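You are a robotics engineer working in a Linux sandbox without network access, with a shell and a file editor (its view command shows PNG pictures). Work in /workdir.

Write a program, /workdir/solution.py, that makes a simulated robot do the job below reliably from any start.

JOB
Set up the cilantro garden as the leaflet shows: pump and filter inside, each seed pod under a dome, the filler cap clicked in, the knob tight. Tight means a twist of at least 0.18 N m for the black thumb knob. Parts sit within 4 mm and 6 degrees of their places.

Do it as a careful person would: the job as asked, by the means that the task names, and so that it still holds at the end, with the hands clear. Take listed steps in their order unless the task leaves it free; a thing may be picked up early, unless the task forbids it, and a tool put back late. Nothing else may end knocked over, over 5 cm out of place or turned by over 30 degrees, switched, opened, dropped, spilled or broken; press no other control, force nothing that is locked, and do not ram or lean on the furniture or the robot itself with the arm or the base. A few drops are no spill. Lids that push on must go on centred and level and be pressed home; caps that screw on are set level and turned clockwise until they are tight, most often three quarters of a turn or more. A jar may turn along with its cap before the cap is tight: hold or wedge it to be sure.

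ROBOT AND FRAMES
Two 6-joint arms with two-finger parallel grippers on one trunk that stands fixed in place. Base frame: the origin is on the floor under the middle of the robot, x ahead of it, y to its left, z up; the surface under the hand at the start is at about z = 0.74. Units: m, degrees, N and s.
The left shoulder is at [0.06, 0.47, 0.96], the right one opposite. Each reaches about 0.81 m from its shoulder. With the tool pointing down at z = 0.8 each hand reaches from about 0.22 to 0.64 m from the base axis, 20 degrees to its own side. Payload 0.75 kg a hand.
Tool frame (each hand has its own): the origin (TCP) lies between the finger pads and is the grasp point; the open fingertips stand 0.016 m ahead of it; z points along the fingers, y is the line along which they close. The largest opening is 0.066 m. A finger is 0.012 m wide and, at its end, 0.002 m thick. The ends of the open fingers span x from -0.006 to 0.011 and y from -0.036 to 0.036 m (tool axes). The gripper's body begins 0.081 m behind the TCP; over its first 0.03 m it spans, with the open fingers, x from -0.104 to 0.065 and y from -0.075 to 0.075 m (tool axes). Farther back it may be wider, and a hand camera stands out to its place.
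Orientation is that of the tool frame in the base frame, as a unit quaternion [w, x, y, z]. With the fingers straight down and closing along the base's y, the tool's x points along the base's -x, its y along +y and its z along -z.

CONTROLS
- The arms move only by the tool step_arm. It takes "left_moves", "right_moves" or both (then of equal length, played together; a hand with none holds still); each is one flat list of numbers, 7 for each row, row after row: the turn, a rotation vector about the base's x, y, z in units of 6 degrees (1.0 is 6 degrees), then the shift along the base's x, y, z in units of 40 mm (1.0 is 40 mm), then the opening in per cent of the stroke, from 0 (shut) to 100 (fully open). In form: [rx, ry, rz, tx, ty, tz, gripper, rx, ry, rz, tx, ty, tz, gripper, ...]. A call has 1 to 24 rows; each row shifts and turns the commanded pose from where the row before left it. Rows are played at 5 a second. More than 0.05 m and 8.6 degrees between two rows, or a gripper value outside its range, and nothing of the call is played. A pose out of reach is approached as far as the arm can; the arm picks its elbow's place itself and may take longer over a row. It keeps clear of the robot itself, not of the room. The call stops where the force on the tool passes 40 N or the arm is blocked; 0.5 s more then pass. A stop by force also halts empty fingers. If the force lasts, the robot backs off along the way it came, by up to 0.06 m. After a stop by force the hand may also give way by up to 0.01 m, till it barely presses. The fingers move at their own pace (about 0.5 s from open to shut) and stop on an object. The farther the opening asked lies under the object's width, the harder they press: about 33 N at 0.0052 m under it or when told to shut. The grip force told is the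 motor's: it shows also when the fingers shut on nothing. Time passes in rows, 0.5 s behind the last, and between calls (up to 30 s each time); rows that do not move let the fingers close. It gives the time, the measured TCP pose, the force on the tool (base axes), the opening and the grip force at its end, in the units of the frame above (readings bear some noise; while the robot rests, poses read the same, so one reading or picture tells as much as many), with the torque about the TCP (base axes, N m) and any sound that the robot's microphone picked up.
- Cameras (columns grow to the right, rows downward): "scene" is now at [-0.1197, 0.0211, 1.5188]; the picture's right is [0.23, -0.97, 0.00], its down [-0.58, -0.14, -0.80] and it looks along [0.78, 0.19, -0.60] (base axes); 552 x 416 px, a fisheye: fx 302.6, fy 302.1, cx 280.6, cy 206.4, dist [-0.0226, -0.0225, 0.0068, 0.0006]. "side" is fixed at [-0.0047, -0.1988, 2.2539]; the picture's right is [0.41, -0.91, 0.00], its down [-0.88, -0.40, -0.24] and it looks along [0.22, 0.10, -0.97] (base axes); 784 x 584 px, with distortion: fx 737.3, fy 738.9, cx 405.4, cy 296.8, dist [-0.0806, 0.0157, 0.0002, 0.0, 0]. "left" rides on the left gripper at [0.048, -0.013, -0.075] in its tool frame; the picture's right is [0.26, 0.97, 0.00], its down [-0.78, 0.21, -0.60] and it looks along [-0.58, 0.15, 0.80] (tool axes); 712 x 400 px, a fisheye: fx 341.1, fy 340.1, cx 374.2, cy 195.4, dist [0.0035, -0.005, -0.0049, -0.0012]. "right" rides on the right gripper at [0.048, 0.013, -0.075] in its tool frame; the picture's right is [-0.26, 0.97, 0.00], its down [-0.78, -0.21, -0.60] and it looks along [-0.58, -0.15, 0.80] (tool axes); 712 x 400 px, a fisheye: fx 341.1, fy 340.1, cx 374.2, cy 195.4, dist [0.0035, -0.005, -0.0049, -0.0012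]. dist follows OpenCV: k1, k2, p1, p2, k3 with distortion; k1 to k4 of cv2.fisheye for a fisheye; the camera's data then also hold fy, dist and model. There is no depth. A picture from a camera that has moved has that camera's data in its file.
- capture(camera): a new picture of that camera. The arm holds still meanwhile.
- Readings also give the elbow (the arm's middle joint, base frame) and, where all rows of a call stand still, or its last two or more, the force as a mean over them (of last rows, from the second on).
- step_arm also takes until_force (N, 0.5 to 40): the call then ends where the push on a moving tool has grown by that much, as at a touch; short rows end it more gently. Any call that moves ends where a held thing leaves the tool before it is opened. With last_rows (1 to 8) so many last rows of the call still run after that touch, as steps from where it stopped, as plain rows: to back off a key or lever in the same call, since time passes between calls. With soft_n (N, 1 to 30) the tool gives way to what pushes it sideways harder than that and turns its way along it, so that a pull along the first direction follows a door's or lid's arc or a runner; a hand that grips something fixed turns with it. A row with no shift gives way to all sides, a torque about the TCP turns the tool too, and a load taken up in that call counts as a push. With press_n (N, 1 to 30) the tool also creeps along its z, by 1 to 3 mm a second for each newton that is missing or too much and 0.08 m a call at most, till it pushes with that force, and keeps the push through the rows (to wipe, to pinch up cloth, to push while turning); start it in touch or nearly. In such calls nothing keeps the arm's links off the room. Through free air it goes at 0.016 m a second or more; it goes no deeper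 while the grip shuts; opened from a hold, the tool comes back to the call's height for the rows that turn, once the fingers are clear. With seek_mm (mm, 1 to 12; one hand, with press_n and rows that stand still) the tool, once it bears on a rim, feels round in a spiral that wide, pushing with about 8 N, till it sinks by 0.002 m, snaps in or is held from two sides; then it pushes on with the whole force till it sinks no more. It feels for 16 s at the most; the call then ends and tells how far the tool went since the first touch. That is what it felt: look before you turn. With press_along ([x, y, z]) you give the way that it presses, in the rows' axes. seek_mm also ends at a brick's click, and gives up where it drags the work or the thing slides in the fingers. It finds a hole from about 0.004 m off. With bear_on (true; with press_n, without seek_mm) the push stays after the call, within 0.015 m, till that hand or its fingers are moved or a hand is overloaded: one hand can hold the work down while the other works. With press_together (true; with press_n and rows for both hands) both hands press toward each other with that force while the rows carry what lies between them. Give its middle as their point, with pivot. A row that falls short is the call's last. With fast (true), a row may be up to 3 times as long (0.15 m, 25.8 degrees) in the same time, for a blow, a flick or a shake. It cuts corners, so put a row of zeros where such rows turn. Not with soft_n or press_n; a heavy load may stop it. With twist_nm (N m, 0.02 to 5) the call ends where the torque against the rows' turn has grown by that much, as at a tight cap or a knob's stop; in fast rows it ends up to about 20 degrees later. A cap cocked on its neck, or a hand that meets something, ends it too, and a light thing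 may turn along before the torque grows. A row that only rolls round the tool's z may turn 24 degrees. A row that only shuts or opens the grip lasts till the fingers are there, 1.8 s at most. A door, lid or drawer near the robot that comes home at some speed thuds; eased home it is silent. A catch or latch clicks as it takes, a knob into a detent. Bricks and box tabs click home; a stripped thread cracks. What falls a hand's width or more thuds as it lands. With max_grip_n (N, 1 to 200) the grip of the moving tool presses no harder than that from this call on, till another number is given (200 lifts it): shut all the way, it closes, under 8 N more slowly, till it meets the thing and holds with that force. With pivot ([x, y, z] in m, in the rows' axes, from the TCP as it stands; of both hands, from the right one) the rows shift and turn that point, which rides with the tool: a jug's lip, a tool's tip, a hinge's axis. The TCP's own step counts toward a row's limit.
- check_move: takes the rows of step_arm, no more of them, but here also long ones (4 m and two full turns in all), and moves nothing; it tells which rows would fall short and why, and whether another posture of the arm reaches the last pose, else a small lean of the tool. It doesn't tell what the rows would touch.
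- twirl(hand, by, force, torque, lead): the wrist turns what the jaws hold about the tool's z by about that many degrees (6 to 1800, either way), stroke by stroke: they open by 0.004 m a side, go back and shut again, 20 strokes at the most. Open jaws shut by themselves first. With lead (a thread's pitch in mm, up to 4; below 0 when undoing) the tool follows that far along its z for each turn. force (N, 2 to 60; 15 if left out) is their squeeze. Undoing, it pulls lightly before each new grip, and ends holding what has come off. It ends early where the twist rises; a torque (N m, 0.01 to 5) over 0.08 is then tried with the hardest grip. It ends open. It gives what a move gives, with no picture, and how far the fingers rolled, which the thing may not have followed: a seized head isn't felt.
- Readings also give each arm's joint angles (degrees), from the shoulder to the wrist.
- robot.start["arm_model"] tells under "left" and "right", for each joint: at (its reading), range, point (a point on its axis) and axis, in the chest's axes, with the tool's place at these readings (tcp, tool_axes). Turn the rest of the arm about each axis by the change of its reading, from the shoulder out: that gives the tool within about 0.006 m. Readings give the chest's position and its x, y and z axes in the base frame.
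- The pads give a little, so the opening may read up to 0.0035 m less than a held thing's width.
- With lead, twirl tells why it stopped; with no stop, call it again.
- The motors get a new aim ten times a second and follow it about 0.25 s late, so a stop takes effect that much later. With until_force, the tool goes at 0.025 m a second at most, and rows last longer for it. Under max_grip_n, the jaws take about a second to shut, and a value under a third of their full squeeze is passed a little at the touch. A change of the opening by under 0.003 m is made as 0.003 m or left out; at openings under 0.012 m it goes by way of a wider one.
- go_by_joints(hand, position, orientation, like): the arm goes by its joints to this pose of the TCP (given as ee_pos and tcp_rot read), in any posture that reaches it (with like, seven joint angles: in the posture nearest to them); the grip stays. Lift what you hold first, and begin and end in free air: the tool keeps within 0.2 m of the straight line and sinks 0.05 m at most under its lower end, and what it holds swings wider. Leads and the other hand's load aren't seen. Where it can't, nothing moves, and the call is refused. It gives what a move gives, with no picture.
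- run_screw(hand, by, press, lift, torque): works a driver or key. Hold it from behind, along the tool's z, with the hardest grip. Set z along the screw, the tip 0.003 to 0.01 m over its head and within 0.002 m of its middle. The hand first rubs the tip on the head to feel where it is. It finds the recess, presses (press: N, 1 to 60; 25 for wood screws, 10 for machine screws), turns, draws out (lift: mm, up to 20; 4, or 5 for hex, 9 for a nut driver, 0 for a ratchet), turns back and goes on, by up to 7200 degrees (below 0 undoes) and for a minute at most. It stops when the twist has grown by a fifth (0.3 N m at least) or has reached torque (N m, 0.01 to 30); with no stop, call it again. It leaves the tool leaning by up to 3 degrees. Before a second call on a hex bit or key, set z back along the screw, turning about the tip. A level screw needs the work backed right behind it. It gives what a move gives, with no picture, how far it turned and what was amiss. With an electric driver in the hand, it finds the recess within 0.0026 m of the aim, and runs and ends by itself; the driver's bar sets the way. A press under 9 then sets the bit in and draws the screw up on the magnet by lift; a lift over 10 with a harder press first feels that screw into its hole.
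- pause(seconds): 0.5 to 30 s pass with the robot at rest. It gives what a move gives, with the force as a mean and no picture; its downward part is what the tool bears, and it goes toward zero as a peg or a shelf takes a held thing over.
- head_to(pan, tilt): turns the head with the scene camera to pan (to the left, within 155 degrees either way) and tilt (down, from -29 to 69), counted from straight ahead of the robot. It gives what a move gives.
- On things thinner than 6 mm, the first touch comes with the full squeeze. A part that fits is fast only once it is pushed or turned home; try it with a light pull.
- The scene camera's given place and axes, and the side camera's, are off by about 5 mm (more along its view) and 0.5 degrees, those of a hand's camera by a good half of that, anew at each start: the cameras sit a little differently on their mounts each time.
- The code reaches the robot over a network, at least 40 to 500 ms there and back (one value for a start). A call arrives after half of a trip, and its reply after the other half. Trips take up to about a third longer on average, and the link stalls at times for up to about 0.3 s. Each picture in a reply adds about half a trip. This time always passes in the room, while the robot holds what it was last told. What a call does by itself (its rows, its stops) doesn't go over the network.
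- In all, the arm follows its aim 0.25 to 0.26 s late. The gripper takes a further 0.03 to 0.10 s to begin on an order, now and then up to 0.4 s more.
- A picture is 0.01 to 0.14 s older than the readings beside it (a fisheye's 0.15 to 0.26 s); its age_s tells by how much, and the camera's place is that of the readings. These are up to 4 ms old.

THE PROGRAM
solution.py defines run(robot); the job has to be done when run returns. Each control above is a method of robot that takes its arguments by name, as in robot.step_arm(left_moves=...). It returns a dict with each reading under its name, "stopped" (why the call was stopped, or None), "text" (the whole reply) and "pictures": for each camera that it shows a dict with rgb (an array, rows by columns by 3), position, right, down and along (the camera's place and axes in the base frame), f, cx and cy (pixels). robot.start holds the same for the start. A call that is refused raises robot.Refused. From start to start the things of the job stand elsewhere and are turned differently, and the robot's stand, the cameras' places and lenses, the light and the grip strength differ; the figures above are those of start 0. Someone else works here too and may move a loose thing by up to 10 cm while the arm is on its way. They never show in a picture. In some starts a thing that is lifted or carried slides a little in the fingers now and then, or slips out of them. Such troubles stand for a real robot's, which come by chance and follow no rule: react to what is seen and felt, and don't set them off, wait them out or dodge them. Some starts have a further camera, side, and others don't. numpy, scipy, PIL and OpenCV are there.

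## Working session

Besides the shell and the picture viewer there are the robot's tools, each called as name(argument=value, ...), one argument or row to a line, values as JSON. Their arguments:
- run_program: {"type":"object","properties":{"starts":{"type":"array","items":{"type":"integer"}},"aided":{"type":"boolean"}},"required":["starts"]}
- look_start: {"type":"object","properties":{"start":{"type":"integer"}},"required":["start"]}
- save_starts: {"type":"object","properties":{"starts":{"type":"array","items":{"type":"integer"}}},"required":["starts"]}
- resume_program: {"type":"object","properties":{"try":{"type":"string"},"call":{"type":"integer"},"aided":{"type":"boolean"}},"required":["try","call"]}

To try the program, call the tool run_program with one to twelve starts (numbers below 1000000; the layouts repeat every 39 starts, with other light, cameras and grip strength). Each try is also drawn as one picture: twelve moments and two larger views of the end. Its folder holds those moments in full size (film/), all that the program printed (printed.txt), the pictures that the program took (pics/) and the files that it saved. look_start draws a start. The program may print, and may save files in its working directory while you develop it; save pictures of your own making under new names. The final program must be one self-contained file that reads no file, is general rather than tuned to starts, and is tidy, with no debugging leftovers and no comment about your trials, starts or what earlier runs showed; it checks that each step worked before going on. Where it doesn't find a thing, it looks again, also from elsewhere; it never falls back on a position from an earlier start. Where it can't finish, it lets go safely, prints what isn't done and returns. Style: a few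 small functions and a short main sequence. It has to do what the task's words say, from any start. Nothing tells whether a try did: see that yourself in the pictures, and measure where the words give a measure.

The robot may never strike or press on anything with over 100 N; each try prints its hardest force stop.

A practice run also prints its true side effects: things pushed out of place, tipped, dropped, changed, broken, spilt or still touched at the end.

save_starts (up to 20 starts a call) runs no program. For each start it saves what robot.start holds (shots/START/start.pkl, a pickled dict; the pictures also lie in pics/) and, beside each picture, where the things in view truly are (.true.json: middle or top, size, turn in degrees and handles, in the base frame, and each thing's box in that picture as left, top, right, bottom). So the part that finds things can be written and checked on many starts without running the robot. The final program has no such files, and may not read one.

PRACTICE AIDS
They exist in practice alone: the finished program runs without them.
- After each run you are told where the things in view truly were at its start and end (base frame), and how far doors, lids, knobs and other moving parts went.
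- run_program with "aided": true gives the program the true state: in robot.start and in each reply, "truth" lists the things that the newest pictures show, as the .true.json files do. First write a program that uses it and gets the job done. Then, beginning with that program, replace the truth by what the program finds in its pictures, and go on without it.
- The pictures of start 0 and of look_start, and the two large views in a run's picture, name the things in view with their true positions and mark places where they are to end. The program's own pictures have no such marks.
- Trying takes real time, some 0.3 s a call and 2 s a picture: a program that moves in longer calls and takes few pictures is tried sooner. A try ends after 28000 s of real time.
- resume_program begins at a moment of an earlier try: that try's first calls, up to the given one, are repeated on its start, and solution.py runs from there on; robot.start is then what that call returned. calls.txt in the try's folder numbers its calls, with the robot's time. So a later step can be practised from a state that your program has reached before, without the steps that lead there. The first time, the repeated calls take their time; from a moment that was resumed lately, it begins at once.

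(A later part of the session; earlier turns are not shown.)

```bash
cd /workdir/dev; cat src/5*
```

```text
# ---------------------------------------------------------------- what is where

CELL = 0.004
FIELD = grid(0.12 + CELL * np.arange(190), CELL * np.arange(-180, 180), [0]).reshape(190, 360, 3)


def cells(points):
    return np.int32(np.clip(np.round((points - FIELD[0, 0])[..., :2] / CELL), 0, np.array(FIELD.shape[:2]) - 1))


class Thing:
    def __init__(self, kind, T):
        self.kind, self.shape, self.pose = kind, kind.shape, T
        self.home = None
        self.sightings = []

    def middle(self):
        return apply(self.pose, self.shape.middle)

    def distance(self, points):
        return self.shape.distance(apply(inv(self.pose), points))


def hidden_by(things):
    def hidden(points, eye):
        out, ways = np.zeros(len(points), bool), unit(eye - points)
        for thing in things:
            low, high = thing.shape.low - 0.001, thing.shape.high + 0.001
            starts, rays = apply(inv(thing.pose), points), ways @ thing.pose[:3, :3] + 1e-9
            first, last = np.sort([(low - starts) / rays, (high - starts) / rays], 0)
            first, last = np.maximum(first.max(1), 0.002), np.minimum(last.min(1), norm(eye - points, axis=1))
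            met = (first < last) & ~out
            if met.any():
                steps = np.linspace(first[met], last[met], 32)[..., None]
                out[met] = (thing.shape.distance(starts[met] + rays[met] * steps) < 0.0005).any(0)
        return out
    return hidden


class Group:
    """Things that move as one, in the frame of the first. Only the tank and the deck show edges."""

    def __init__(self, things):
        self.things = [Thing(thing.kind, inv(things[0].pose) @ thing.pose) for thing in things]

    def outline(self, eye):
        edges = []
        for thing in self.things:
            if thing.kind in (TANK, DECK):
                points, ways = thing.shape.outline(apply(inv(thing.pose), eye))
                points, ways = apply(thing.pose, points), ways @ thing.pose[:3, :3].T
                shown = ~hidden_by([other for other in self.things if other is not thing])(points, eye)
                edges.append([points[shown], ways[shown]])
        return np.hstack(edges)


def footprint(points):
    return cv2.fillConvexPoly(np.zeros(FIELD.shape[:2], np.uint8), cv2.convexHull(cells(points)[:, ::-1].copy()), 1)


def flatten(U, T):
    """The pose U, kept at the height and tilt of T."""
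    return pose([*U[:2, 3], T[2, 3]], (0, 0, heading(U @ inv(T)))) @ pose(-T[:3, 3]) @ T


def colour_map(views, colours, z):
    """The share of the views that show each cell of the field, at this height, in one of these colours."""
    field, shown, weight = FIELD + [0, 0, z], 0, 0.3
    for view in views:
        pixels, near = view.project(field), norm(field - view.pose[:3, 3], axis=2) ** -2
        shown = shown + near * view.sample(view.coloured(*colours) * view.unknown, pixels)
        weight = weight + near * view.sample(view.unknown, pixels)
    return np.float32((shown + 0.1) / weight)


def guesses(views, kind, rest, count, level, area):
    """Likely poses of a kind on a level area: where the views show its colour on its footprint and not around it."""
    shape, upright = kind.shape, lean(rest) < 1
    heights = apply(rest, shape.hulls[-1 if kind is GAUGE else 0])[:, 2]
    shown = np.mean([colour_map(views, kind.colours, level + heights.min() + share * np.ptp(heights))
                     for share in (0.1, 0.5, 0.9)], 0) ** 2
    yaws = np.arange(0, 360 / (len(kind.turns) if upright else 1), 16 if len(kind.turns) == ROUND else 6)
    poses = spin(2, yaws) @ pose(-apply(rest, shape.middle) * [1, 1, 0]) @ rest
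    scores, size = [], int(shape.radius / CELL) + 8
    for T in poses:
        foot = np.zeros((2 * size + 1,) * 2, np.uint8)
        for points in shape.hulls:
            cv2.fillConvexPoly(foot, cv2.convexHull(np.int32(8 * (apply(T, points)[:, 1::-1] / CELL + size))), 1, shift=3)
        halo = cv2.dilate(foot, np.ones((9, 9))) - cv2.dilate(foot, np.ones((3, 3)))
        scores.append(cv2.filter2D(shown, -1, foot / foot.sum() - halo / halo.sum()))
    best, turn, out = np.max(scores, 0) * area, np.argmax(scores, 0), []
    flips = [0] if len(yaws) == 1 else [0, 45, 90, 135] if upright and shape.radius < 0.05 else [0, 180]
    while len(out) < count and best.max() > 0.02:
        i, j = np.unravel_index(best.argmax(), best.shape)
        out.append([pose(FIELD[i, j] + [0, 0, level], (0, 0, flip)) @ poses[turn[i, j]] for flip in flips])
        cv2.circle(best, (int(j), int(i)), int(min(shape.radius, 0.04) / CELL), 0, -1)
    return sum(out, [])


def judge(views, kind, T, hidden):
    """Fits a guess in the views that show it best. Gives how well it agrees with them, and its pose."""
    shape, worth = kind.shape, []
    for view in views:
        points = apply(T, shape.skin[::len(shape.skin) // 40])
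        worth.append((view.sample(view.unknown, view.project(points)) > 0).mean() ** 2
                     / norm(points.mean(0) - view.pose[:3, 3]))
    scores, weights = [0], [0.05]
    for rank, k in enumerate(np.argsort(worth)[::-1][:4]):
        if worth[k] > 0.1 and (rank < 2 or max(scores) > 0.1):
            view, reach = views[k], 0.008 + shape.radius / 20
            span = [reach, reach, 0, 0, 0, (0 if len(kind.turns) == ROUND and lean(T) < 1 else 0.7 / shape.radius)]
            U, share, _ = view.fit(shape, T, [0.004, 0.004, 0.002, 0.5, 0.5, 4], span if rank == 0 else None, hidden,
                                   pose(apply(T, shape.middle)))
            inside = view.silhouette(shape, U)
            around = (cv2.dilate(inside, np.ones((9, 9))) - cv2.dilate(inside, np.ones((3, 3)))) * view.unknown
            colour, inside = view.coloured(*kind.colours), inside * view.unknown
            match = (colour * inside).sum() / (inside.sum() + 1) - (colour * around).sum() / (around.sum() + 1)
            scores.append(share * max(0, match))
            weights.append(worth[k])
            T = flatten(U, T) if rank == 0 else T
    return np.average(scores, weights=weights), T


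class Head:
    """The scene camera, with the error of its given pose."""

    def __init__(self):
        self.errors, self.doubt = np.zeros(6), np.array([0.005] * 3 + [0.5] * 3)

    def camera(self, given, errors=None):
        return given @ twist(self.errors if errors is None else errors)


class Shot:
    """Where a camera was for one picture, and how that place changes with each error of its arm or head."""

    def __init__(self, rig, reading):
        self.rig, self.reading = rig, reading
        self.rates = np.transpose([untwist(rig.camera(reading, rig.errors + nudge) @ inv(self.camera())) / nudge.sum()
                                   for nudge in np.diag(rig.doubt) / 100])

    def camera(self):
        return self.rig.camera(self.reading)


class World:
    def __init__(self, robot):
        self.robot, self.head = robot, Head()
        self.arms = [Arm(robot, side) for side in SIGN]
        self.things, self.gone, self.bare = [], [], FIELD[..., 0] < 0
        self.plate, self.tight = Thing(PLATE, pose((0, 0, 0.78))), False
        DBG("world", self)

    def of(self, kind):
        return [thing for thing in self.things if thing.kind is kind]

    def lacks(self, kind):
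        return len(self.of(kind)) < len(kind.homes)

    def take(self, thing):
        self.things.remove(thing)
        self.forget(thing)
        thing.home = None
        return thing

    def forget(self, thing):
        """Parts a thing that moves from its sightings. They still tell about the arms."""
        self.gone.append(Thing(thing.kind, thing.pose))
        self.gone[-1].sightings, thing.sightings = thing.sightings, []

    def garden(self):
        return [thing for thing in self.things if thing.kind is TANK or thing.home is not None]

    def move_garden(self, move):
        for thing in self.garden():
            self.forget(thing)
            thing.pose = move @ thing.pose

    def hidden(self, *but):
        return hidden_by([thing for thing in self.things if thing not in but] + [self.plate])

    def picture(self, arm=None):
        """A view from the hand of an arm, or else from the head."""
        name = arm.side if arm else "scene"
        if arm:
            arm.note(self.robot.pause(seconds=0.5))
        view = View(self.robot.capture(camera=name)["pictures"][name])
        view.shot = Shot(arm, arm.q) if arm else Shot(self.head, view.pose)
        if arm:
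            view.pose = arm.mount
            for corners in both_fingers(FINGER, arm.gap) + both_fingers(KNUCKLE, arm.gap):
                view.cover(corners)
        view.pose = view.shot.camera()
        for other in () if arm else self.arms:
            view.cover(apply(other.hand(), hand_points(other.gap)))
        view.bare = view.free
        for holder in [arm] if arm else self.arms:
            if holder.load:
                load = view.silhouette(holder.load.shape, holder.hand() @ holder.held)
                view.free = view.free * (1 - cv2.dilate(load, np.ones((9, 9) if arm else (3, 3))))
        DBG("view", view)
        return view

    def chart(self, views):
        """Maps the table: its outline, and the part of it that is not taken up by anything but known things."""
        self.mark_known(views, self.things)
        self.bare |= colour_map(views, ("wood", "tan"), TABLE) > 0.6
        wood = np.uint8(self.bare)
        for thing in self.things:
            wood |= footprint(apply(thing.pose, thing.shape.points))
        wood = cv2.morphologyEx(cv2.morphologyEx(wood, cv2.MORPH_CLOSE, np.ones((5, 5))), cv2.MORPH_OPEN, np.ones((7, 7)))
        outline = max(cv2.findContours(wood, cv2.RETR_EXTERNAL, cv2.CHAIN_APPROX_SIMPLE)[0], key=cv2.contourArea)
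        self.table = cv2.erode(cv2.fillConvexPoly(0 * wood, cv2.convexHull(outline), 1), np.ones((5, 5)))
        self.wood = cv2.morphologyEx(cv2.fillPoly(0 * wood, [outline], 1), cv2.MORPH_CLOSE, np.ones((21, 21)),
                                     borderValue=0)
        wall = FIELD[..., 1] < FIELD[self.wood > 0, 1].min()
        leaflet = (self.wood == 0) & (FIELD[..., 0] > 0.58) & (FIELD[..., 1] < 0.3)
        self.room = CELL * (cv2.distanceTransform(np.uint8(~wall & ~leaflet), cv2.DIST_L2, 5) - 1)

    def clearance(self, points, *but, slack=0.0):
        """How far each set of points stays from the table, the wall, the leaflet, the robot and the things."""
        i, j = np.moveaxis(cells(points), -1, 0)
        out = np.minimum(points[..., 2] - TABLE, self.room[i, j] - 0.005 + slack)
        for thing in self.things + [self.plate]:
            if thing not in but:
                near = norm(points - thing.middle(), axis=-1) < thing.shape.radius + 0.04
                out[near] = np.minimum(out[near], thing.distance(points[near]) - 0.008 * (thing is self.plate))
        return out.min(-1)

    def mark_known(self, views, things):
        for view in views:
            view.unknown = view.free * (1 - view.silhouette(PLATE.shape, self.plate.pose))
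            for thing in things:
                own = cv2.dilate(view.coloured(*thing.kind.colours), np.ones((5, 5)))
                view.unknown *= 1 - own * cv2.dilate(view.silhouette(thing.shape, thing.pose), np.ones((3, 3)))

    def align(self, view):
        """Turns a hand's view till all known things lie on their edges."""
        points, ways = np.hstack([view.edges(thing.shape, thing.pose, self.hidden(thing)) for thing in self.things])
        for span, fine in ((7, 3), (1.5, 1.5)) if len(points) > 60 else ():
            view.pose = view.pose @ inv(twist(view.search(points, ways, view.pose, [0] * 3 + [span] * 3, fine)))

    def survey(self, views):
        """Finds all things and the arms' errors from a view of the head and views of the hands."""
        self.find(views[:1])
        for view in views:
            if view is not views[0]:
                view.pose = view.shot.camera()
                self.align(view)
            self.sight(view, [0.008, 0.008, 0, 0, 0, 0])
            self.adjust()
        for _ in range(2):
            self.things, self.bare = [], FIELD[..., 0] < 0
            for view in views:
                view.pose = view.shot.camera()
            self.find(views)
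            for view in views:
                self.sight(view)
            self.adjust()
        self.chart(views)

    def is_free(self, thing):
        skin = apply(thing.pose, thing.shape.skin[::20])
        return all(other.distance(skin).min() > -0.002 and (other.kind in (TANK, DECK) and other in self.garden() or norm(
            (other.middle() - thing.middle())[:2]) > 0.02) for other in self.things)

    def find(self, views):
        """Looks for the things that are not known yet, in those parts of the views that known things leave free."""
        self.chart(views)
        for kinds in KINDS * 2:
            wanted, count = [kind for kind in kinds if self.lacks(kind)], 2 * sum(len(kind.homes) for kind in kinds) + 1
            self.mark_known(views if wanted else (), self.things)
            found = [(*judge(views, kind, T, self.hidden()), kind)
                     for kind in wanted for T in guesses(views, kind, kind.rests[0], count, TABLE, self.table)]
            for score, T, kind in sorted(found, key=lambda f: -f[0]):
                if score > 0.1 and self.lacks(kind) and self.is_free(Thing(kind, T)):
                    self.things.append(Thing(kind, T))
                    DBG('found', self.things[-1], score)

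    def find_stray(self, views, kind, least):
        """Adds the best seen unknown thing of a kind, however it lies on the table or the garden. Tells if there is one."""
        self.chart(views)
        floors = [(TABLE, self.table)] + [
            (thing.pose[2, 3] + (0.013 if thing.kind is TANK else 0.0077), footprint(apply(thing.pose, thing.shape.points)))
            for thing in self.garden() if thing.kind in (TANK, DECK)][-1:]
        found = []
        for rest, floor in itertools.product(kind.rests, floors):
            for T in guesses(views, kind, rest, 3, *floor):
                score, T = judge(views, kind, T, self.hidden())
                found.append((score * (1 if rest is kind.rests[0] else 0.9), Thing(kind, T)))
        for score, thing in sorted(found, key=lambda f: -f[0]):
            if score > least and self.is_free(thing):
                self.things.append(thing)
                DBG('found', thing, score)
                return True
        return False

    def sight(self, view, span=None):
        """Notes where this view shows the known things."""
        for thing in self.things:
            near = norm(thing.middle() - view.pose[:3, 3]) < 0.55 or view.shot.rig is self.head
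            if near and (thing.home is None or thing.kind is DECK):
                U, share, H = view.fit(thing.shape, thing.pose, [0.006] * 3 + [1.5] * 2 + [3], span, self.hidden(thing))
                if share > 0.45:
                    spread = inv(H + np.diag([1e3] * 3 + [1e-3] * 3)) + np.diag([0.0007 ** 2] * 3 + [0.3 ** 2] * 3)
                    thing.sightings.append((view.shot, inv(view.pose) @ U, inv(spread)))

    def adjust(self):
        """Finds the errors of arms and cameras, and the places of the things, that best agree with all sightings."""
        rigs, marks = self.arms + [self.head], [thing for thing in self.things + self.gone if thing.sightings]
        first = dict(zip(rigs, np.cumsum([0] + [len(rig.errors) for rig in rigs])))
        prior = np.r_[(*(rig.doubt for rig in rigs), np.tile([0.05, 0.05, 10], len(marks)))] ** -2.0
        fixed = len(prior) - 3 * len(marks)
        for softness in (100, 20, 8):
            A, b = np.diag(prior), -prior * np.r_[(*(rig.errors for rig in rigs), np.zeros(3 * len(marks)))]
            cameras = {shot: shot.camera() for shot in {s[0] for thing in marks for s in thing.sightings}}
            for k, thing in enumerate(marks):
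                for shot, seen, W in thing.sightings:
                    U = cameras[shot] @ seen
                    miss = np.r_[(U - thing.pose)[:3, 3], untwist(U @ thing.pose.T * np.pad(np.ones((3, 3)), (0, 1)))[3:]]
                    J = np.c_[shot.rates, -np.eye(6)[:, [0, 1, 5]]]
                    J[:3, :-3] += np.cross(np.radians(shot.rates[3:].T), U[:3, 3]).T
                    columns = np.r_[first[shot.rig] + np.arange(len(shot.rig.errors)), fixed + 3 * k + np.arange(3)]
                    weighted = J.T @ W / (1 + miss @ W @ miss / softness)
                    A[np.ix_(columns, columns)] += weighted @ J
                    b[columns] -= weighted @ miss
            step = np.linalg.solve(A, b)
            for rig in rigs:
                rig.errors = rig.errors + step[first[rig]:][:len(rig.errors)]
            for thing, (x, y, yaw) in zip(marks, step[fixed:].reshape(-1, 3)):
                thing.pose = pose(thing.pose[:3, 3] + [x, y, 0], (0, 0, yaw)) @ pose(-thing.pose[:3, 3]) @ thing.pose
        for thing in self.things:
            if thing.home is not None and thing.kind is not DECK:
                thing.pose = self.of(thing.kind.on)[0].pose @ thing.home
```

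```bash
cd /workdir/dev; cat src/6*
```

```text
# ---------------------------------------------------------------- planning

LEANS = np.arange(-130, 131, 10)
SLACK, RELEASE, HOVER = 0.012, 0.006, 0.05
NO_WAY = 1e3
PITCH = 0.0008


class Trouble(Exception):
    """A step did not work. It may name the thing that has to be looked at again."""

    def __init__(self, message, thing=None):
        super().__init__(message)
        self.thing = thing


def strain(arm, poses):
    """What it costs an arm to hold its tool at these poses: little, unless a joint is near its end."""
    q = arm.joints(poses)
    margin = np.minimum(q - LOWEST, HIGHEST - q).min(-1)
    return np.where(margin > 3, np.maximum(0, 1 - margin / 25) ** 2 * 3, NO_WAY)


def effort(world, arm, poses, gap, *but):
    """What it costs to grip or let go at each of these tool poses."""
    cost = strain(arm, poses) + strain(arm, raised(poses, 0.04)) / 3 + ((180 - lean(poses)) / 30) ** 2
    fine = (cost < NO_WAY / 3) & (lean(poses) > 112)
    points = hand_points(gap)
    clear = world.clearance(carried(poses[fine], np.vstack([points, points[::3] - [0, 0, 0.03]])), *but)
    cost[fine] += np.where(clear > 0.001, np.maximum(0, 1 - clear / 0.007) ** 2 * 3, NO_WAY)
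    return np.where(fine, cost, NO_WAY)


def best_grasp(world, thing, goal, arms=None, at_home=False):
    """The cheapest way to carry a thing to a pose: its cost, the arm, the tool in the thing's frame and the width."""
    kind, best = thing.kind, (NO_WAY, None, None, None)
    for arm, (grip, width) in itertools.product(arms or world.arms, kind.grips):
        tools = kind.turns[:, None] @ grip @ spin(1, 180 - LEANS) @ inv(PAD)
        if strain(arm, thing.pose @ tools).min() < NO_WAY:
            pick = effort(world, arm, thing.pose @ tools, min(OPEN, width + SLACK))
            place = effort(world, arm, goal @ tools, width + RELEASE, thing).min(0)
            if at_home:
                place[LEANS != 0 if kind is KNOB else tools[0, :, 2, 0] < -0.55] = NO_WAY
            cost = pick + place + 40 * np.abs(grip[:3, 3] - kind.shape.middle) @ [1, 1, 1 if kind is POST else 4]
            k = np.unravel_index(cost.argmin(), cost.shape)
            if cost[k] < best[0]:
                best = cost[k], arm, tools[k], width
    return best


def free_spots(world, thing, rest, near, taken=()):
    """Poses on the table where a thing could wait at this rest, the best first."""
    free = world.wood * (FIELD[..., 0] >= 0.22)
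    for points in [apply(t.pose, t.shape.points) for t in world.things if t is not thing] + list(taken):
        free *= 1 - footprint(points)
    room, shape = cv2.distanceTransform(free, cv2.DIST_L2, 5) * CELL, thing.shape
    reach = np.min([norm((FIELD - shoulder(side))[..., :2], axis=2) for side in SIGN], 0)
    worth = 5 * np.minimum(room, shape.radius + 0.045) - norm((FIELD - near)[..., :2], axis=2) - 3 * np.maximum(0, reach - 0.52)
    worth[room < min(shape.radius, 0.04) + 0.012] = -9
    rest = pose(-apply(rest, shape.middle) * [1, 1, 0]) @ rest
    while worth.max() > -9:
        i, j = np.unravel_index(worth.argmax(), worth.shape)
        cv2.circle(worth, (int(j), int(i)), 10, -9, -1)
        for yaw in [0] if len(thing.kind.turns) == ROUND and lean(rest) < 1 else range(0, 360, 45):
            T = pose(FIELD[i, j] + [0, 0, TABLE], (0, 0, yaw)) @ rest
            if room[tuple(cells(apply(T, shape.points)).T)].min() > 0.012:
                yield T


# ---------------------------------------------------------------- moving and looking

def check_grip(arm):
    if arm.load and arm.gap < arm.width - 0.008:
        thing, arm.load = arm.load, None
        thing.pose = arm.hand() @ arm.held
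        raise Trouble(f"the {thing.kind.name} slipped out of the fingers", thing)


def lifted(arm, T, level):
    """The pose T, raised as near to this level as the arm can."""
    poses = np.array([raised(T, height) for height in np.linspace(0, max(0, level - T[2, 3]), 12)])
    return poses[np.cumprod(strain(arm, poses[1:]) < NO_WAY).sum()]


def route(world, arm, start, end):
    """The joint places of a way that goes up, across as low and as directly as is clear, and down."""
    points, ways = hand_points(max(arm.gap, arm.opening / 100 * OPEN))[::2], []
    if arm.load:
        points = np.vstack([points, apply(arm.held, arm.load.shape.points[::3])])
    wanted = 0.008 if np.abs(arm.joints(end) - arm.joints(start)).max() < 8 else 0.022
    for rise, bow in sorted(grid(np.arange(0, 0.25, 0.02), (0, 0.06, 0.12)), key=sum):
        a, b = (lifted(arm, T, min(start[2, 3], end[2, 3]) + rise) for T in (start, end))
        way = arm.curved(a, b, bow)
        q = np.linspace([arm.joints(a)] + way[:-1], way, 4)[1:].reshape(-1, 6)
        beyond = max(0, (LOWEST - q).max(), (q - HIGHEST).max())
        clear = world.clearance(carried(arm.hand(q), points), slack=wanted - 0.002).min() - 0.002 * beyond
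        ways.append((clear - (rise + bow) / 50, a, way, b))
        if clear > wanted:
            break
    DBG("route", rise, bow, clear, beyond)
    _, a, way, b = ways[-1] if clear > wanted else max(ways, key=lambda w: w[0])
    up, down_ = (arm.straight(U, V, 0.035) if abs((U - V)[2, 3]) > 0.002 else [] for U, V in ((start, a), (b, end)))
    return up + way + down_


def travel(world, arm, T):
    """Takes the tool and its load to a pose, clear of everything between."""
    for other in world.arms:
        if other is not arm and not other.parked:
            park(world, other)
    arm.parked = False
    stopped = arm.play(route(world, arm, arm.hand(), T))
    check_grip(arm)
    if stopped:
        raise Trouble(f"the {arm.side} arm was stopped on its way: {stopped}")


def park(world, arm):
    arm.parked, arm.opening = True, arm.opening if arm.load else 100
    travel(world, arm, down((0.25, 0.42 * SIGN[arm.side], 1.1)))
    arm.parked = True


def look(world, arm):
    """Takes a picture with the hand, and learns from all known things in it."""
    view = world.picture(arm)
    world.sight(view)
    world.adjust()
    view.pose = view.shot.camera()
    return view


def locate(world, view, thing, loose=False):
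    """Where this view shows a thing that should stand at its known place, or None."""
    doubt = [0.004, 0.004, 0.003, 3, 3, 4] if loose else [0.003, 0.003, 0.001, 0.4, 0.4, 2]
    turn = 0.2 / thing.shape.radius * (len(thing.kind.turns) < ROUND or lean(thing.pose) > 20)
    fits = [view.fit(thing.shape, thing.pose, doubt, span, world.hidden(thing), pose(thing.middle()))
            for span in (None, [0.008, 0.008, 0, 0, 0, turn])]
    T, share, _ = fits[int(fits[1][1] > fits[0][1] + 0.03)]
    DBG("locate", view, thing, T, share)
    return T if share > (0.25 if thing.kind is DOME else 0.42) else None


def check_hold(world, arm, view):
    """Measures how the load lies in the fingers. It may have slid down in them."""
    view.free, free = view.bare, view.free
    hand, shape, hidden = arm.hand(), arm.load.shape, world.hidden()
    fits = [(view.fit(shape, raised(hand @ arm.held, -slid), [0.0015, 0.0007, 0.002, 1, 2, 1], None, hidden, hand @ PAD), odds)
            for slid, odds in ((0, 0), (0.004, 0.02), (0.008, 0.04))]
    fits.append((view.fit(shape, hand @ arm.held, [0.003, 0.0007, 0.003, 2, 5, 2], [0.007, 0, 0.007, 0, 10, 0], hidden,
                          hand @ PAD), 0.1))
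    (T, share, _), _ = max(fits, key=lambda fit: fit[0][1] - fit[1])
    DBG("hold", view, arm.load, T, share, hand @ arm.held)
    view.free = free
    if share > 0.3:
        arm.held = inv(hand) @ T


# ---------------------------------------------------------------- handling

def pick(world, thing, arm, tool, width):
    arm.opening = 100
    travel(world, arm, backed(thing.pose @ tool, HOVER))
    seen = locate(world, look(world, arm), thing)
    if seen is None:
        raise Trouble(f"the {thing.kind.name} is not where it was", thing)
    arm.opening = min(100, 100 * (width + SLACK) / OPEN)
    arm.line(backed(seen @ tool, 0.03))
    arm.settle(backed(seen @ tool, 0.03), 0.002, 1)
    arm.line(backed(seen @ tool, 0.002), pace=0.012)
    arm.settle(seen @ tool, 0.0013)
    arm.spread(0, max_grip_n=thing.kind.squeeze)
    DBG("grip", arm, thing, seen @ tool)
    if not width - 0.005 < arm.gap < width + 0.003:
        arm.spread(width + SLACK)
        arm.line(backed(arm.hand(), HOVER))
        raise Trouble(f"the fingers missed the {thing.kind.name}", thing)
    held = inv(arm.hand()) @ seen
    held[1, 3] = inv(tool)[1, 3]
    arm.load, arm.held, arm.width = world.take(thing), held, width
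    arm.line(raised(arm.hand(), 0.03), pace=0.015)
    check_grip(arm)


def best_turn(world, arm, goal, heights):
    """Of the poses at which the load looks the same as at goal, the one that the arm reaches best."""
    goals = goal @ arm.load.kind.turns
    tools = goals @ inv(arm.held)
    cost = effort(world, arm, raised(tools, heights[0]), arm.width + RELEASE) + strain(arm, raised(tools, heights[1]))
    return arm.load.kind.turns[np.argmin(cost + np.abs(arm.joints(tools) - arm.q)[:, 5] / 300)]


def let_go(world, arm):
    thing = arm.load
    thing.pose = arm.hand() @ arm.held
    arm.spread(arm.width + RELEASE)
    arm.load = None
    world.things.append(thing)
    start = arm.hand(arm.meant)
    arm.line(backed(start, 0.02), backed(start, HOVER), pace=0.015)
    arm.spread(OPEN)
    return thing


def set_down(world, arm, goal):
    goal = goal @ best_turn(world, arm, goal, (0, 0.03))
    travel(world, arm, raised(goal, 0.02) @ inv(arm.held))
    check_hold(world, arm, look(world, arm))
    arm.line(raised(goal, 0.008) @ inv(arm.held))
    arm.settle(raised(goal, 0.008) @ inv(arm.held), 0.002)
    arm.line(raised(goal, -0.001) @ inv(arm.held), pace=0.004)
    arm.settle(raised(goal, -0.001) @ inv(arm.held), 0.002, 1)
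    thing = let_go(world, arm)
    thing.pose = flatten(thing.pose, goal)
    look(world, arm)


def put_aside(world, thing, near, taken=(), then=None):
    """Moves a thing to a free spot; with then, if it can, to one from which it can be carried on to that pose."""
    start, plans = thing.pose, []
    for rest in thing.kind.rests[:2]:
        for spot in itertools.islice(free_spots(world, thing, rest, near, taken), 60):
            cost, *grasp = best_grasp(world, thing, spot)
            if cost < NO_WAY:
                thing.pose = spot
                plans.append((cost + (0 if then is None else best_grasp(world, thing, then, at_home=True)[0]), grasp, spot))
                thing.pose = start
            if sum(plan[0] < NO_WAY for plan in plans) > 5:
                break
        if plans:
            _, grasp, spot = min(plans, key=lambda plan: plan[0])
            DBG("aside", thing.kind.name, start, spot, grasp[0].side)
            pick(world, thing, *grasp)
            return set_down(world, grasp[0], spot)
    raise Trouble(f"there is no way to move the {thing.kind.name}", thing)


def unload(world, arm):
    """Puts the load down where there is room, near to where it came from."""
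    kind = arm.load.kind
    spots = [[SHELF @ spin(2, yaw) for yaw in (90, -90)]] * (kind is DECK) + [
        itertools.islice(free_spots(world, arm.load, rest, arm.load.middle()), 300) for rest in kind.rests]
    for spot in itertools.chain(*spots):
        if effort(world, arm, raised(spot, 0.008) @ kind.turns @ inv(arm.held), arm.width + RELEASE).min() < NO_WAY:
            return set_down(world, arm, spot)
    raise Trouble(f"there is no place to put the {kind.name} down")


def enter(world, arm, goal, steps):
    """Takes the load through the steps of an entry, and tells whether it got in."""
    turns = arm.load.kind.turns
    turn = turns[effort(world, arm, goal @ turns @ steps[1][0] @ inv(turns) @ inv(arm.held), arm.width).argmin()]
    way = [(goal @ turn @ T @ inv(arm.held @ turn), (goal @ turn)[:3, :3] @ force) for T, force in steps]
    first, last = way[0][0], way[-1][0]
    if arm.push is None:
        arm.line(raised(first, max(0, (arm.hand() - first)[2, 3] - 0.004)), first, pace=0.012)
        arm.settle(first, 0.001)
        DBG("over", arm, goal, first)
    arm.work(*way[arm.push is None:])
    DBG("in", arm, goal, last)
    return ((last - arm.hand()) @ arm.held)[:3, 3] @ unit(way[-1][1]) < 0.0035


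def lower(world, arm, goal):
    """Takes the load down into its seat at goal, and tells whether it got there."""
    kind = arm.load.kind

    def tool(height):
        return raised(goal, height) @ inv(arm.held)

    def above(height):
        return (inv(goal) @ arm.hand() @ arm.held)[2, 3] - height
    if not kind.entries:
        arm.line(tool(kind.depth + 0.004))
        arm.settle(tool(kind.depth + 0.004), 0.0013)
        DBG("over", arm, goal, tool(kind.depth + 0.004))
    if not all(enter(world, arm, goal, steps) for steps in kind.entries):
        return False
    while above(kind.drop) > 0.025:
        height = above(0.02)
        if arm.work((tool(height), (0, 0, 0)), pace=0.007) or above(height) > 0.01:
            return False
    arm.work((tool(kind.drop), (0, 0, 0)), *[(tool(kind.drop), (0, 0, -kind.push))] * 2, pace=0.007)
    DBG("in", arm, goal, tool(kind.drop))
    return above(kind.drop) < (0.016 if kind is KNOB else 0.004 if kind.drop else 0.0025)


def over(base, home, kind):
    return raised(base.pose @ home, kind.depth + 0.014)


def sight_base(world, view, base):
    seen = locate(world, view, base, loose=base.kind in (POST, LAMP))
    if seen is None:
        raise Trouble(f"the {base.kind.name} is not where it was", base)
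    return seen


def rehearse(world, arm, T, base):
    """Sights a base with the empty hand from where its load will hide it. Gives the shot and the base's pose in it."""
    arm.opening = 100
    travel(world, arm, T)
    view = look(world, arm)
    return view.shot, inv(view.pose) @ sight_base(world, view, base)


def recall(world, view, base, shot, seen):
    """The pose of a base that the load hides, if the head shows that the tank has stayed in its place."""
    tank = world.of(TANK)[0]
    if norm((sight_base(world, world.picture(), tank) - tank.pose)[:2, 3]) > 0.004:
        raise Trouble("the tank has moved", tank)
    T, share, _ = view.fit(base.shape, shot.camera() @ seen, [0.001, 0.001, 0.0005, 0.2, 0.2, 0.5], None, world.hidden(base))
    DBG("locate", view, base, T, share)
    DBG("recall", diff(T, shot.camera() @ seen))
    return T if share > 0.5 else shot.camera() @ seen


def insert(world, arm, base, home, rehearsal):
    """Brings the load over its home on the base, and into it."""
    kind = arm.load.kind
    home = home @ best_turn(world, arm, base.pose @ home, (kind.drop, kind.depth + 0.012))
    travel(world, arm, over(base, home, kind) @ inv(arm.held))
    if kind is KNOB:
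        arm.anchor()
    for _ in range(4):
        view = look(world, arm)
        check_hold(world, arm, view)
        seen = recall(world, view, base, *rehearsal) if rehearsal else sight_base(world, view, base)
        if kind is KNOB:
            seen = pose((seen @ home - base.pose @ home)[:3, 3]) @ base.pose
        if lower(world, arm, seen @ home):
            if not kind.drop:
                arm.work((arm.hand(), (0, 0, -1)))
            return
        arm.line(raised(seen @ home, kind.depth + 0.014) @ inv(arm.held), pace=0.012)
        check_grip(arm)
    raise Trouble(f"the {kind.name} did not go in")


def regrip(arm, height):
    """Opens the fingers, rolls the wrist back and takes the knob again, with the tool at this height."""
    arm.shift((0, 0, 0.003))
    arm.spread(0.062)
    arm.roll(-145 - arm.q[5], 20)
    for _ in range(5):
        miss = height - arm.hand()[2, 3]
        if abs(miss) > 0.0013:
            arm.shift((0, 0, miss), 3)
    arm.spread(0)
    arm.shift((0, 0, -0.003))


def tighten(arm):
    """Screws the knob down stroke by stroke, and tells whether it has taken more than the twist that is asked."""
    start, turned, arm.push = (arm.hand() @ arm.held)[2, 3] + 0.0205, 0, None
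    for _ in range(20):
        before = arm.q[5]
        stopped = arm.roll(150 - before, 7, twist_nm=0.15)
        turned += arm.q[5] - before
        DBG("turn", "%.0f" % turned, arm.hand(), "gap %.1f tz %.2f" % (arm.gap * 1e3, arm.torque()), arm.force)
        regrip(arm, start - min(0.0045, PITCH * turned / 360))
        if stopped:
            stopped = arm.roll(24, 1.5, twist_nm=0.3)
            DBG("fine", "%.0f" % arm.q[5], arm.hand(), "gap %.1f tz %.2f" % (arm.gap * 1e3, arm.torque()), arm.force)
            if stopped or arm.torque() > 0.28:
                return True
    return False


def press(arm, thing, force):
    """Presses on the top of a thing with the shut fingers."""
    top = apply(thing.pose, (0, 0, thing.shape.high[2]))
    T = pose(top - (arm.hand() @ TIP)[:3, 3]) @ arm.hand()
    arm.spread(0)
    arm.line(raised(T, 0.008))
    arm.settle(raised(T, 0.008), 0.0015)
    arm.work((T, (0, 0, -2)), *[(T, (0, 0, -force))] * 2, (T, (0, 0, -1)))
    DBG("press", arm.clicked, diff(arm.hand(), T))
    arm.line(backed(T, 0.045))
    arm.spread(OPEN)


def check_seat(world, arm, thing, base):
    """Looks whether a thing sits at its home. If it is seen to lie otherwise, it counts as loose again."""
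    askew = None
    for k in range(3):
        view = look(world, arm)
        seen, under = locate(world, view, thing, loose=True), locate(world, view, base, loose=base.kind in (POST, LAMP))
        if seen is not None:
            miss, askew = inv((base.pose if under is None else under) @ thing.home) @ seen, seen
            DBG("seat", thing.kind.name, mm(miss), "%.1f" % (1e3 * norm(apply(miss, thing.shape.middle) - thing.shape.middle)))
            if norm(apply(miss, thing.shape.middle) - thing.shape.middle) < 0.005 and lean(miss) < 8:
                return
        arm.line(lifted(arm, arm.hand(), arm.hand()[2, 3] + 0.015) @ pose((0.015, 0.02 * (-1) ** k * (k + 1), 0)))
    if askew is None:
        raise Trouble(f"the {thing.kind.name} is not seen in its place", thing)
    thing.pose, thing.home = askew, None
    raise Trouble(f"the {thing.kind.name} does not sit right")


def choose(world, kind, goal):
    """The loose thing of a kind that is to go to goal, and its grasp. One that lies near there already goes first."""
    for _ in range(3):
        loose = [thing for thing in world.of(kind) if thing.home is None]
        near = [thing for thing in loose if norm((thing.pose - goal)[:2, 3]) < 0.04]
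        plans = [(best_grasp(world, thing, goal, at_home=True), thing) for thing in near or loose]
        if not plans:
            raise Trouble(f"a {kind.name} is missing")
        plan, thing = min(plans, key=lambda p: p[0][0])
        DBG("plan", thing, plan)
        if plan[0] < NO_WAY:
            return thing, *plan[1:]
        put_aside(world, thing, goal[:3, 3], then=goal)
    raise Trouble(f"the {kind.name} can't be brought to its place", thing)


def install(world, kind, home):
    base = world.of(kind.on)[0]
    thing, arm, tool, width = choose(world, kind, base.pose @ raised(home, kind.drop))
    rehearsal = rehearse(world, arm, over(base, home, kind) @ tool, base) if kind in (DECK, LAMP, KNOB) else None
    pick(world, thing, arm, tool, width)
    arm.clicked = False
    insert(world, arm, base, home, rehearsal)
    if kind is KNOB:
        world.tight = tighten(arm)
        arm.shift((0, 0, 0.003))
    let_go(world, arm)
    thing.pose, thing.home = base.pose @ home, home
    if kind is KNOB:
        track_garden(world)
        return
    if kind is CAP and not arm.clicked:
        press(arm, thing, 30)
    check_seat(world, arm, thing, base)
```

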